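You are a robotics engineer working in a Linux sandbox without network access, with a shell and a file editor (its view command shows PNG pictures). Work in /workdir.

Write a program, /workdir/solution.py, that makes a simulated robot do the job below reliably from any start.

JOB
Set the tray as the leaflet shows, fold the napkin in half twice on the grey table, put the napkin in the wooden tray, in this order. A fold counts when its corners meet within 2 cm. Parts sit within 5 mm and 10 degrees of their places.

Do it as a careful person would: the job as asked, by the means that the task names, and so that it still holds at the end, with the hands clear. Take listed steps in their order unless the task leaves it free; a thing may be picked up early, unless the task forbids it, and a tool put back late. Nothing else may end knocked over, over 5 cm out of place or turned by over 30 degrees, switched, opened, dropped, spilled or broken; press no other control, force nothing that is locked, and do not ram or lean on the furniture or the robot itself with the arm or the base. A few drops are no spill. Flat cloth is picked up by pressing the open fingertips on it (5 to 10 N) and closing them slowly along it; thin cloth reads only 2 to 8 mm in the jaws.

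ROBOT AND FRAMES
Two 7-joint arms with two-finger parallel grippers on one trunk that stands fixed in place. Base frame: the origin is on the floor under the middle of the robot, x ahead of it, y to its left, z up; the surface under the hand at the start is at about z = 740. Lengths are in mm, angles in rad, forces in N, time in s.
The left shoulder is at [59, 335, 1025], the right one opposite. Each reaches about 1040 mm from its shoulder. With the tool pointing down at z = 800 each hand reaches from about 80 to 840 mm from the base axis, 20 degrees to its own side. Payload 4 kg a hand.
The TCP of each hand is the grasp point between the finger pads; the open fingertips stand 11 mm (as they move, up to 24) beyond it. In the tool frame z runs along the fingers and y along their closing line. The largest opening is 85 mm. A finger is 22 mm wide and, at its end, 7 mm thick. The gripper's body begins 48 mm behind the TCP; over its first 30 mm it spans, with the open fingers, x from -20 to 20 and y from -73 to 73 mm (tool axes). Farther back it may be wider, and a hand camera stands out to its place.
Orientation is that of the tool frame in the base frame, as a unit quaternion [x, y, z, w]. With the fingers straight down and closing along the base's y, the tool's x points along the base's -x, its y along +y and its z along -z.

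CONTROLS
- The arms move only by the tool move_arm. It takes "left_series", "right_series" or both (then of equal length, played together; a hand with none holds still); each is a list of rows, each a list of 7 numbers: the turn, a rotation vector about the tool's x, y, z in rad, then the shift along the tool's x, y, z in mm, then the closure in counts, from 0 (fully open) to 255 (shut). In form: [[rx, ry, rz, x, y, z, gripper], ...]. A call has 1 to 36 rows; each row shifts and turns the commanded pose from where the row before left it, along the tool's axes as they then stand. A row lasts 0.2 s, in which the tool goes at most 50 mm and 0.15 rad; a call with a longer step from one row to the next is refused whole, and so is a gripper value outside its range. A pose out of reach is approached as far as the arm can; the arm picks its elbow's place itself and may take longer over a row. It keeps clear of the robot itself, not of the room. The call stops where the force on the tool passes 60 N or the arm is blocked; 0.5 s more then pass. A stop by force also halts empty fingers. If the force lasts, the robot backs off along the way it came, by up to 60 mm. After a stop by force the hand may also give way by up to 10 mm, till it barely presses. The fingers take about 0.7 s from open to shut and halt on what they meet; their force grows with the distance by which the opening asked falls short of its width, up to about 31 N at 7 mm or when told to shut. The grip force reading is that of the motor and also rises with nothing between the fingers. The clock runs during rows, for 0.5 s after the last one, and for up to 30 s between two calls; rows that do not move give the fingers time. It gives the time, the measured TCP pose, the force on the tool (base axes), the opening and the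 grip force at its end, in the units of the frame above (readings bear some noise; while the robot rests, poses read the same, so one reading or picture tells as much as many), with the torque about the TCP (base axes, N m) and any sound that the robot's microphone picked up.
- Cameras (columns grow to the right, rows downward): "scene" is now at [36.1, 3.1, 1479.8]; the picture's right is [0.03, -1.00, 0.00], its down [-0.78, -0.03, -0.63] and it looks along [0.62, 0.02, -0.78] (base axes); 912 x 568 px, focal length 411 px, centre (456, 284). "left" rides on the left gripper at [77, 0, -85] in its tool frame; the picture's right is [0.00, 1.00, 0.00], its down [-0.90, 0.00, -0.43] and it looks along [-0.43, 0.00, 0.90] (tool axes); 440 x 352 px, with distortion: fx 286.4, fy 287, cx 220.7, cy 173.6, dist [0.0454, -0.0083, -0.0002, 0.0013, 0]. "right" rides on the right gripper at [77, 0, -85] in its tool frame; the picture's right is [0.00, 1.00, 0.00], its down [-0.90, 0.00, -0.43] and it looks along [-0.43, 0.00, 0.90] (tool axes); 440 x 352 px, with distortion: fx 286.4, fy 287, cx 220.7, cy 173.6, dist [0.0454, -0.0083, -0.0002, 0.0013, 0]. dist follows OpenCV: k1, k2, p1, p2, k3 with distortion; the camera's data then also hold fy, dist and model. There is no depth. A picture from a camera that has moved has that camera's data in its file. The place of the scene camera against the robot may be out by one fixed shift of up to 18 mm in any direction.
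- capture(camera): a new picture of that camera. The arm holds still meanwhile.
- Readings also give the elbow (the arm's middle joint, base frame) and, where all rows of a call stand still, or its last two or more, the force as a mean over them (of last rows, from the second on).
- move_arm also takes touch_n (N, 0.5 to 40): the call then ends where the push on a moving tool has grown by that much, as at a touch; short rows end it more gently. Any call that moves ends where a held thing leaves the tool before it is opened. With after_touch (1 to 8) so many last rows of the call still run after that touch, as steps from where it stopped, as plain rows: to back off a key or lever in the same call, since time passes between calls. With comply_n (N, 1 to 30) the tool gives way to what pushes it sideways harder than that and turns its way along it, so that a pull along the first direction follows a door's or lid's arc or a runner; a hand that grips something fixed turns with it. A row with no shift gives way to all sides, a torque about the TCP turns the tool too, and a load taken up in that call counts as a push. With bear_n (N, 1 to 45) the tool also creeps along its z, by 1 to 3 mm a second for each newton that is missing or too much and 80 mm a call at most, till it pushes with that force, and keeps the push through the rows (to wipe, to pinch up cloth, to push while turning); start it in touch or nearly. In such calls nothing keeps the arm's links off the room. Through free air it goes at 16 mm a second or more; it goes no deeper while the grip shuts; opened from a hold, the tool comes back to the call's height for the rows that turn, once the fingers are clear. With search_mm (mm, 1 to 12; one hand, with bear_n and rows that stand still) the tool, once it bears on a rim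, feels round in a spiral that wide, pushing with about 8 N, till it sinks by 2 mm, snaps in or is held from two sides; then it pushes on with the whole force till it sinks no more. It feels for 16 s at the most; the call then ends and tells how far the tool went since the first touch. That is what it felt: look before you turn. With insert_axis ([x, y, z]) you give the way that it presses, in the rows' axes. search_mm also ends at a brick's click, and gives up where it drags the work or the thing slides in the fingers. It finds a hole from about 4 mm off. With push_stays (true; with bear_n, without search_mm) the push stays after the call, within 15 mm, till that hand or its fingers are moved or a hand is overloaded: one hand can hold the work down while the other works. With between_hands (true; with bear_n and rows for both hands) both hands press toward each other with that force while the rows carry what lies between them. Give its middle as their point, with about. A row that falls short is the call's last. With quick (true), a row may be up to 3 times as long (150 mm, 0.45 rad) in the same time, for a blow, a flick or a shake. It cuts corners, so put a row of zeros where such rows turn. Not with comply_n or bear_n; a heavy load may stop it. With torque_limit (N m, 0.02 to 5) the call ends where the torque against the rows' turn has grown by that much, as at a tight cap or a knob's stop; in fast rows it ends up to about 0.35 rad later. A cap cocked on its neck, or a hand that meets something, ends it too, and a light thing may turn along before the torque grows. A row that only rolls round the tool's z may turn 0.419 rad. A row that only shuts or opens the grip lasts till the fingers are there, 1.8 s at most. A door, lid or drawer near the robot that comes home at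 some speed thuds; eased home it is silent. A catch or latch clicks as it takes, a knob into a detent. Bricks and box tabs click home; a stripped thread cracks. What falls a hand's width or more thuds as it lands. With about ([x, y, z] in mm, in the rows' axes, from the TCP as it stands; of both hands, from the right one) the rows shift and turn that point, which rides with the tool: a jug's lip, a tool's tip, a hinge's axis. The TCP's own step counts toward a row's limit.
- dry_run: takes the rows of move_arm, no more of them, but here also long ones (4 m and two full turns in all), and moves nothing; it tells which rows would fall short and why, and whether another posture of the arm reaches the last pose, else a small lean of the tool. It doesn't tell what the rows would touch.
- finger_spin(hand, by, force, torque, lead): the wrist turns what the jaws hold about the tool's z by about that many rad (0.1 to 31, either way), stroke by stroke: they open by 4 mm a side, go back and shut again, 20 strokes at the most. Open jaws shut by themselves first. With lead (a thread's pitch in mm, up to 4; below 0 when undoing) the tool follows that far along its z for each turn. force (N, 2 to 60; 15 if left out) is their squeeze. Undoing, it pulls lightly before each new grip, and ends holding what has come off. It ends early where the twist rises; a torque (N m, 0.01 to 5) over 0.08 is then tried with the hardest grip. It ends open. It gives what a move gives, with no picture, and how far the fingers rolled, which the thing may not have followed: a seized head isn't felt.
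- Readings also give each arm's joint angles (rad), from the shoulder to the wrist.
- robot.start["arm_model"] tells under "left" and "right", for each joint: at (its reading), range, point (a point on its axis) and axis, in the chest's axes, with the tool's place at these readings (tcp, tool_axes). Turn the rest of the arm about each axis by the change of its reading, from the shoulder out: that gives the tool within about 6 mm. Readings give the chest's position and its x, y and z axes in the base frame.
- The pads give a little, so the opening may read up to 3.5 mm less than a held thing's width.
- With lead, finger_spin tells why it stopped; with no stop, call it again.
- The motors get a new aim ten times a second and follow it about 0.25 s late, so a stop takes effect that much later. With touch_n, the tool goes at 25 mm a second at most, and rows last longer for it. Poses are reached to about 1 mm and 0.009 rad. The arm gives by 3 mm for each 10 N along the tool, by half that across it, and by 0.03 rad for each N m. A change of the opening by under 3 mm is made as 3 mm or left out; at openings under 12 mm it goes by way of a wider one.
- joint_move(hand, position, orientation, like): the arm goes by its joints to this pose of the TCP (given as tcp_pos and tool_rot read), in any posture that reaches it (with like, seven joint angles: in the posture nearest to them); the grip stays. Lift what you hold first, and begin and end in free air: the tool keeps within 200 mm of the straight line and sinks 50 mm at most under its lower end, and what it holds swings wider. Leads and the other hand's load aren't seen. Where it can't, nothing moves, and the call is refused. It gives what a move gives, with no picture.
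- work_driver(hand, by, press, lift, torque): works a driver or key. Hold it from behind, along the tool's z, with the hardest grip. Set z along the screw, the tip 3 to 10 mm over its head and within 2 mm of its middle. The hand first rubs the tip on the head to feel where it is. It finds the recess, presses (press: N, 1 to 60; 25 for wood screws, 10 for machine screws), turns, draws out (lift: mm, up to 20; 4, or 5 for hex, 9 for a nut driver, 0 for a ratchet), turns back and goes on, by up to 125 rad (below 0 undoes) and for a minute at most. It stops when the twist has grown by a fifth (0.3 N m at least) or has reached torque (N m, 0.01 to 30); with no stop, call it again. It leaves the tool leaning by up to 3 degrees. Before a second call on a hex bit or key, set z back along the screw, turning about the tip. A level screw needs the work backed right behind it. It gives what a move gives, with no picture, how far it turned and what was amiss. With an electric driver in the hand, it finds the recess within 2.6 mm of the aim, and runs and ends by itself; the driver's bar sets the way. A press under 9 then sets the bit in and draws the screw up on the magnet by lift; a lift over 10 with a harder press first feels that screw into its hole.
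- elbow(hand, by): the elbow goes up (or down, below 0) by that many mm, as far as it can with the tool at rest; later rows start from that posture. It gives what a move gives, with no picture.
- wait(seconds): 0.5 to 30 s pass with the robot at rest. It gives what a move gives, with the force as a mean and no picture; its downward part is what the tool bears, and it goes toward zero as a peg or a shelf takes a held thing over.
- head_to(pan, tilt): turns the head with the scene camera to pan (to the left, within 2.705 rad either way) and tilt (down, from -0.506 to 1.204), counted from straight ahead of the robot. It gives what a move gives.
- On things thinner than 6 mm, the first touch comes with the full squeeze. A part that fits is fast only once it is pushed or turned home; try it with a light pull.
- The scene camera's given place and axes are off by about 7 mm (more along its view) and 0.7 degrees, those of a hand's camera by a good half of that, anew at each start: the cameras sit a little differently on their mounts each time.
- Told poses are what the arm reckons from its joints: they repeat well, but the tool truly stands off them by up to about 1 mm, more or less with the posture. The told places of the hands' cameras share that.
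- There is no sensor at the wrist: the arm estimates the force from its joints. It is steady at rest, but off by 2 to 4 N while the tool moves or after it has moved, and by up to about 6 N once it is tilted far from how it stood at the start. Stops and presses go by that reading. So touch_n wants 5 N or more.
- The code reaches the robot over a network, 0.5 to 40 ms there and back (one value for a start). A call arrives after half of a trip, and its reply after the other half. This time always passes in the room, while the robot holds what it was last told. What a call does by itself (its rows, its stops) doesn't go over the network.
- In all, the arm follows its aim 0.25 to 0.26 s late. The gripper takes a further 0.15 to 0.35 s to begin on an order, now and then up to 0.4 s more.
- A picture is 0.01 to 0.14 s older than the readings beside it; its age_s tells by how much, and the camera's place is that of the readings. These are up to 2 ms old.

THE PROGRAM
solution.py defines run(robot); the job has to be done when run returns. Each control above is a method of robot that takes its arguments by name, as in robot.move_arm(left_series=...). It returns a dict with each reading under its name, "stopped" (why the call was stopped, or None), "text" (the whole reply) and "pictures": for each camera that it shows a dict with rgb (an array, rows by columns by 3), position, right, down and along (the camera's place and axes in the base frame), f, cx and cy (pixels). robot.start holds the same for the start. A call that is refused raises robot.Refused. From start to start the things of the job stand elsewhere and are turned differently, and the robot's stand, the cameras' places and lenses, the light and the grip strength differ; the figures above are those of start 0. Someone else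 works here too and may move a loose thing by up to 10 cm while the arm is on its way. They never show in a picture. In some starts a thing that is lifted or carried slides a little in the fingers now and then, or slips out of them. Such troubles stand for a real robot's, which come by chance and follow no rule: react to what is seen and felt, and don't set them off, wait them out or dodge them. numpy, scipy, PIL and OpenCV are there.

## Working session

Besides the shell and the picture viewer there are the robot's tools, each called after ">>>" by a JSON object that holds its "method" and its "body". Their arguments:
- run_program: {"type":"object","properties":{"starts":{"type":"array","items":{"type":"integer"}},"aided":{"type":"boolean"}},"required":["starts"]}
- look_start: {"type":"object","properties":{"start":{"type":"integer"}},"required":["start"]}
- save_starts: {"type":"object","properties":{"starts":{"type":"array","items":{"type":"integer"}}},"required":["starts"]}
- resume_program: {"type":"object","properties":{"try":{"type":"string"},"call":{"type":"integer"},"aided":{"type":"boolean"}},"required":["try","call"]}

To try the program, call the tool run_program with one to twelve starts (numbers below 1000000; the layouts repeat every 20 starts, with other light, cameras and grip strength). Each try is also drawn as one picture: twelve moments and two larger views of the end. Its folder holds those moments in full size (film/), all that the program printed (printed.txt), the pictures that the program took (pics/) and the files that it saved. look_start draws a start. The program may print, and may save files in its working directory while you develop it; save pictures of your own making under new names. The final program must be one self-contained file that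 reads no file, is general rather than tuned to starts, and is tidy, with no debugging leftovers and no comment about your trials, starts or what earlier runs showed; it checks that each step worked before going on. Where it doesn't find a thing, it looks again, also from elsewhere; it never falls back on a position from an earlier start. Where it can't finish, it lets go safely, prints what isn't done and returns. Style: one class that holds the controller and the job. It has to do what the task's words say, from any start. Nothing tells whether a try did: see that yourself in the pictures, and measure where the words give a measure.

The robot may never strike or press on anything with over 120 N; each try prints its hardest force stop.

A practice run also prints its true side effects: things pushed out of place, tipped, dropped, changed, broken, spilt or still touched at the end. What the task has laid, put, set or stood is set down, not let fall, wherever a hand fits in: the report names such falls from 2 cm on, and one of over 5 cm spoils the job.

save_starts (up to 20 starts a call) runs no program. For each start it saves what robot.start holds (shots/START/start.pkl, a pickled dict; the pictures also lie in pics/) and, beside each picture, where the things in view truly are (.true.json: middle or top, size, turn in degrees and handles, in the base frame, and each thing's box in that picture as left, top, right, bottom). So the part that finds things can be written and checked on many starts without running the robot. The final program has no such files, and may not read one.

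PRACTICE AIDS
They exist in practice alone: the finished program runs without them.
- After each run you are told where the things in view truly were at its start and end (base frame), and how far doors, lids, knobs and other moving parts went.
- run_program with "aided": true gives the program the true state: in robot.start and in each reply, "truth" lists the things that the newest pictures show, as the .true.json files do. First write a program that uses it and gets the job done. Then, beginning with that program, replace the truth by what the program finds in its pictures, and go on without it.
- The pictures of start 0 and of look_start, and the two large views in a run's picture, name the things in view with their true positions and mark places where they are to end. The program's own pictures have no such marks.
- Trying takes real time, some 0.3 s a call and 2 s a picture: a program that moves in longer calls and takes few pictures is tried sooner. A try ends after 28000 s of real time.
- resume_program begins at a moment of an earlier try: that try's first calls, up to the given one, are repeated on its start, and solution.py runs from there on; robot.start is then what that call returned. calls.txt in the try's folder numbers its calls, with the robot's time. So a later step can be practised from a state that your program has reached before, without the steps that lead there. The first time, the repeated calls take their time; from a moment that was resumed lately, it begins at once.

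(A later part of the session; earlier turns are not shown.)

```bash
cd /workdir; for d in runs/085_*; do echo "$d: $(wc -c < $d/printed.txt) $(head -c 200 $d/printed.txt)"; done; ls runs/085_start520
cat > /tmp/chk.py <<'E'
import numpy as np, itertools
D={
520:((717,-252,100),[(704,-190),(777,-177)],[(704,-191),(777,-177)],[(730,-130,100),(722,-90,100)],(630,-217),(622,-167),(613,-118),(615,-118),[(654,-264,752),(658,-264,751),(647,-266,749),(651,-263,749)]),
521:((617,-150,-84),[(626,-212),(552,-219)],[(625,-212),(551,-218)],[(596,-271,-83),(601,-309,-83)],(700,-191),(707,-240),(712,-290),(712,-289),[(530,2,751),(525,-3,750),(526,-1,749),(530,0,749)]),
522:((723,-246,87),[(725,-185),(798,-187)],[(725,-185),(798,-188)],[(765,-131,86),(767,-90,87)],(648,-192),(650,-142),(652,-92),(654,-91),[(663,-240,752),(665,-243,751),(653,-243,749),(656,-241,749)]),
524:((572,-165,-84),[(580,-226),(507,-234)],[(579,-226),(507,-235)],[(549,-286,-85),(554,-326,-84)],(655,-209),(660,-257),(664,-307),(665,-307),[(491,-11,751),(493,-12,750),(485,-16,750),(489,-16,749)]),
525:((644,-90,87),[(645,-28),(718,-32)],[(646,-28),(718,-31)],[(684,26,88),(685,66,86)],(568,-37),(570,14),(573,64),(573,64),[(579,-85,751),(582,-85,751),(571,-84,750),(575,-85,749)]),
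527:((739,-137,-88),[(743,-199),(669,-200)],[(742,-199),(668,-200)],[(708,-256,-88),(710,-295,-88)],(818,-184),(820,-234),(822,-285),(821,-285),[(668,17,751),(661,13,750),(661,18,749),(665,21,749)]),
528:((635,-83,-87),[(640,-144),(566,-149)],[(640,-145),(566,-148)],[(606,-202,-87),(610,-242,-87)],(715,-128),(719,-179),(721,-229),(722,-230),[(558,75,750),(560,74,749),(556,70,749),(560,71,749)]),
530:((565,-252,-87),[(570,-314),(496,-317)],[(569,-314),(496,-318)],[(536,-371,-88),(539,-411,-87)],(646,-299),(647,-348),(650,-398),(651,-398),[(489,-91,751),(492,-91,750),(487,-95,750),(491,-96,749)]),
531:((612,-140,-97),[(605,-201),(534,-193)],[(605,-201),(534,-193)],[(564,-253,-97),(560,-293,-97)],(683,-200),(679,-249),(671,-298),(673,-298),[(564,32,751),(560,32,750),(562,25,749),(565,23,749)]),
546:((580,-93,93),[(574,-30),(649,-27)],[(574,-30),(649,-27)],[(608,27,93),(603,68,93)],(499,-47),(496,3),(494,52),(495,53),[(514,-94,751),(508,-96,750),(510,-95,749),(514,-94,749)]),
559:((723,-129,-90),[(723,-191),(652,-191)],[(724,-191),(652,-191)],[(687,-247,-90),(689,-287,-90)],(801,-179),(801,-230),(800,-279),(800,-279),[(656,40,749),(654,38,749),(653,26,749),(657,27,749)]),
556:((698,-53,-91),[(699,-115),(624,-113)],[(699,-114),(623,-114)],[(661,-170,-91),(662,-210,-91)],(775,-104),(774,-154),(773,-204),(773,-204),[(634,106,751),(635,104,750),(628,105,749),(632,107,749)]),
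}
for s,(t,cups,eggs,sp,salt,pep,mus,lid,cor) in D.items():
    L=lambda p:(complex(p[0],p[1])-complex(*t[:2]))*np.exp(-1j*np.radians(t[2]))
    e=[abs(L(c)-g) for c,g in zip(cups,(62+2.3j,62-71.8j))]+[abs(L(c)-g) for c,g in zip((salt,pep,mus),(50+78.5j,100+78.5j,150+78.5j))]
    es=[abs(L(c)-g) for c,g in zip(sp,(118-32.8j,158-32.8j))]
    print(s,'pots/cups max %.1f'%max(e),'spoons %.1f'%max(es),'yaw',max(abs(c[2]-t[2]) for c in sp),'egg-cup %.1f'%max(abs(L(a)-L(b)) for a,b in zip(cups,eggs)),'lid %.1f'%abs(L(lid)-L(mus)),
      'corners %.1f'%max(np.linalg.norm(np.subtract(a,b)) for a,b in itertools.combinations(cor,2)))
E
python3 /tmp/chk.py
```

```text
runs/085_start520: 0 
runs/085_start521: 0 
runs/085_start522: 0 
runs/085_start524: 0 
runs/085_start525: 0 
runs/085_start527: 0 
runs/085_start528: 0 
runs/085_start530: 0 
runs/085_start531: 0 
runs/085_start546: 0 
runs/085_start556: 0 
runs/085_start559: 0 
calls.txt
film
film.png
pics
printed.txt
solution.py
520 pots/cups max 1.5 spoons 1.2 yaw 0 egg-cup 1.0 lid 2.0 corners 11.4
521 pots/cups max 1.9 spoons 1.6 yaw 1 egg-cup 1.4 lid 1.0 corners 7.1
522 pots/cups max 1.5 spoons 3.3 yaw 1 egg-cup 1.0 lid 2.2 corners 12.2
524 pots/cups max 2.5 spoons 2.7 yaw 1 egg-cup 1.0 lid 1.0 corners 8.9
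525 pots/cups max 1.1 spoons 1.1 yaw 1 egg-cup 1.0 lid 0.0 corners 11.1
527 pots/cups max 1.5 spoons 2.3 yaw 0 egg-cup 1.0 lid 1.0 corners 9.0
528 pots/cups max 1.3 spoons 2.5 yaw 0 egg-cup 1.0 lid 1.4 corners 5.7
530 pots/cups max 1.6 spoons 2.5 yaw 1 egg-cup 1.0 lid 1.0 corners 6.4
531 pots/cups max 1.9 spoons 1.1 yaw 0 egg-cup 0.0 lid 2.0 corners 10.3
546 pots/cups max 1.3 spoons 2.1 yaw 0 egg-cup 0.0 lid 1.4 corners 6.4
559 pots/cups max 2.3 spoons 3.2 yaw 0 egg-cup 1.0 lid 0.0 corners 14.3
556 pots/cups max 1.3 spoons 2.2 yaw 0 egg-cup 1.4 lid 0.0 corners 7.1
```

View /workdir/runs/085_start559/film.png

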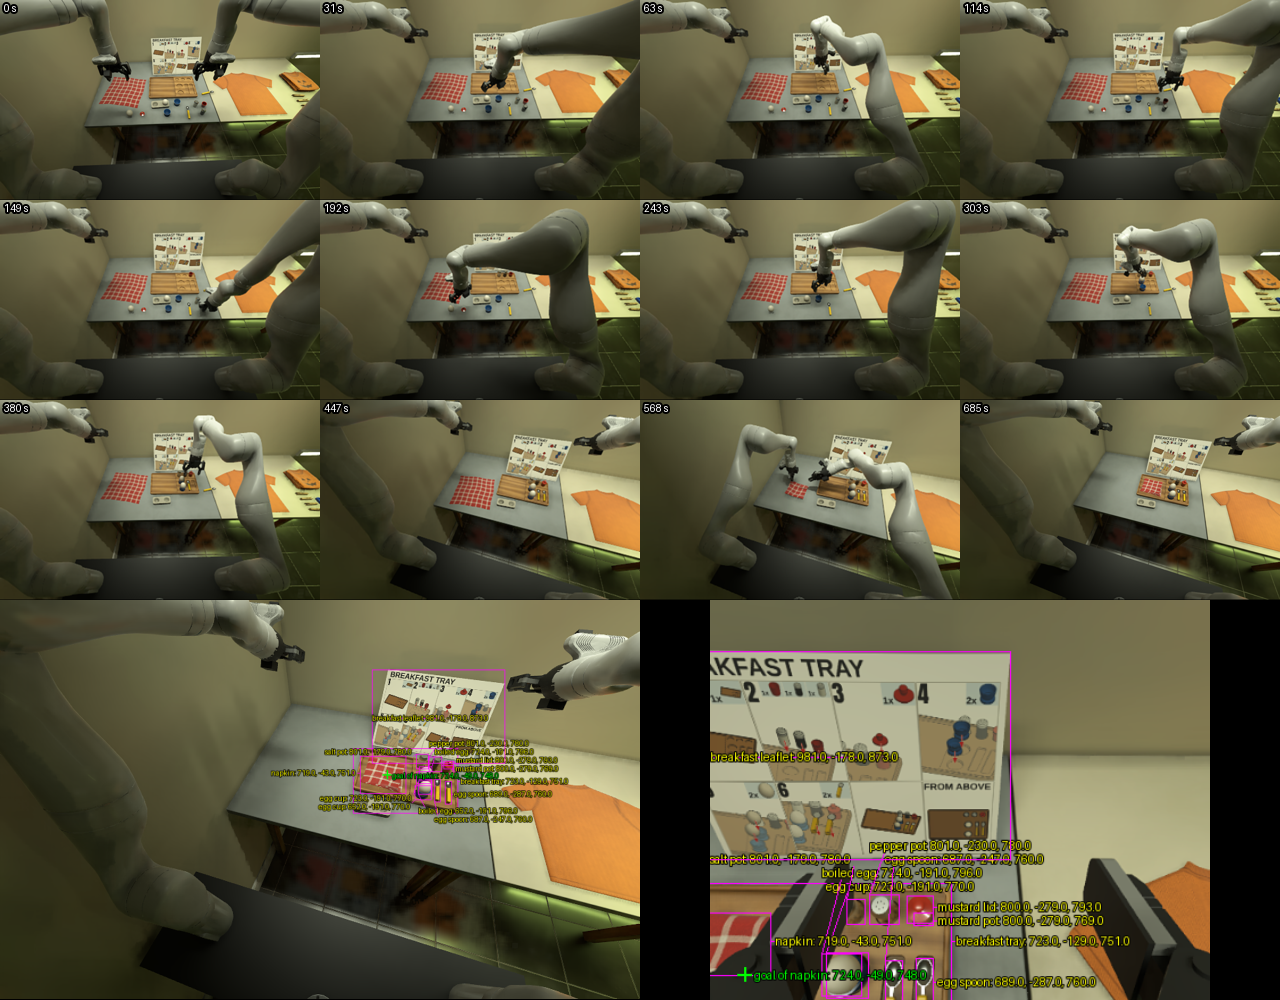

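```bash
cd /workdir; sed -n '40,62p' runs/085_start546/calls.txt | cut -c1-260; echo; for d in runs/084_* runs/085_*; do echo "$d $(grep -c 'touch_n' $d/calls.txt) $(grep -ci 'left the tool' $d/calls.txt)"; done; cmp solution.py runs/085_start520/solution.py && echo identical
```

```text
40 90.8 s capture
41 92.3 s joint_move
42 92.3 s capture
43 94.0 s joint_move
44 94.0 s capture
45 117.5 s joint_move
46 117.5 s capture
47 119.1 s joint_move
48 119.1 s capture
49 121.9 s joint_move
50 122.6 s move_arm
51 122.6 s capture
52 124.2 s move_arm
53 126.5 s move_arm
54 128.1 s move_arm
55 130.0 s move_arm
56 132.9 s move_arm
57 132.9 s capture
58 134.7 s move_arm
59 135.8 s move_arm
60 137.7 s move_arm
61 139.2 s move_arm
62 142.4 s move_arm

runs/084_start512 0 0
runs/084_start513 0 0
runs/084_start514 0 0
runs/084_start515 0 0
runs/084_start516 0 0
runs/084_start517 0 0
runs/084_start518 0 0
runs/084_start519 0 0
runs/084_start523 0 0
runs/084_start526 0 0
runs/084_start529 0 0
runs/084_start543 0 0
runs/085_start520 0 0
runs/085_start521 0 0
runs/085_start522 0 0
runs/085_start524 0 0
runs/085_start525 0 0
runs/085_start527 0 0
runs/085_start528 0 0
runs/085_start530 0 0
runs/085_start531 0 0
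runs/085_start546 0 0
runs/085_start556 0 0
runs/085_start559 0 0
identical
```

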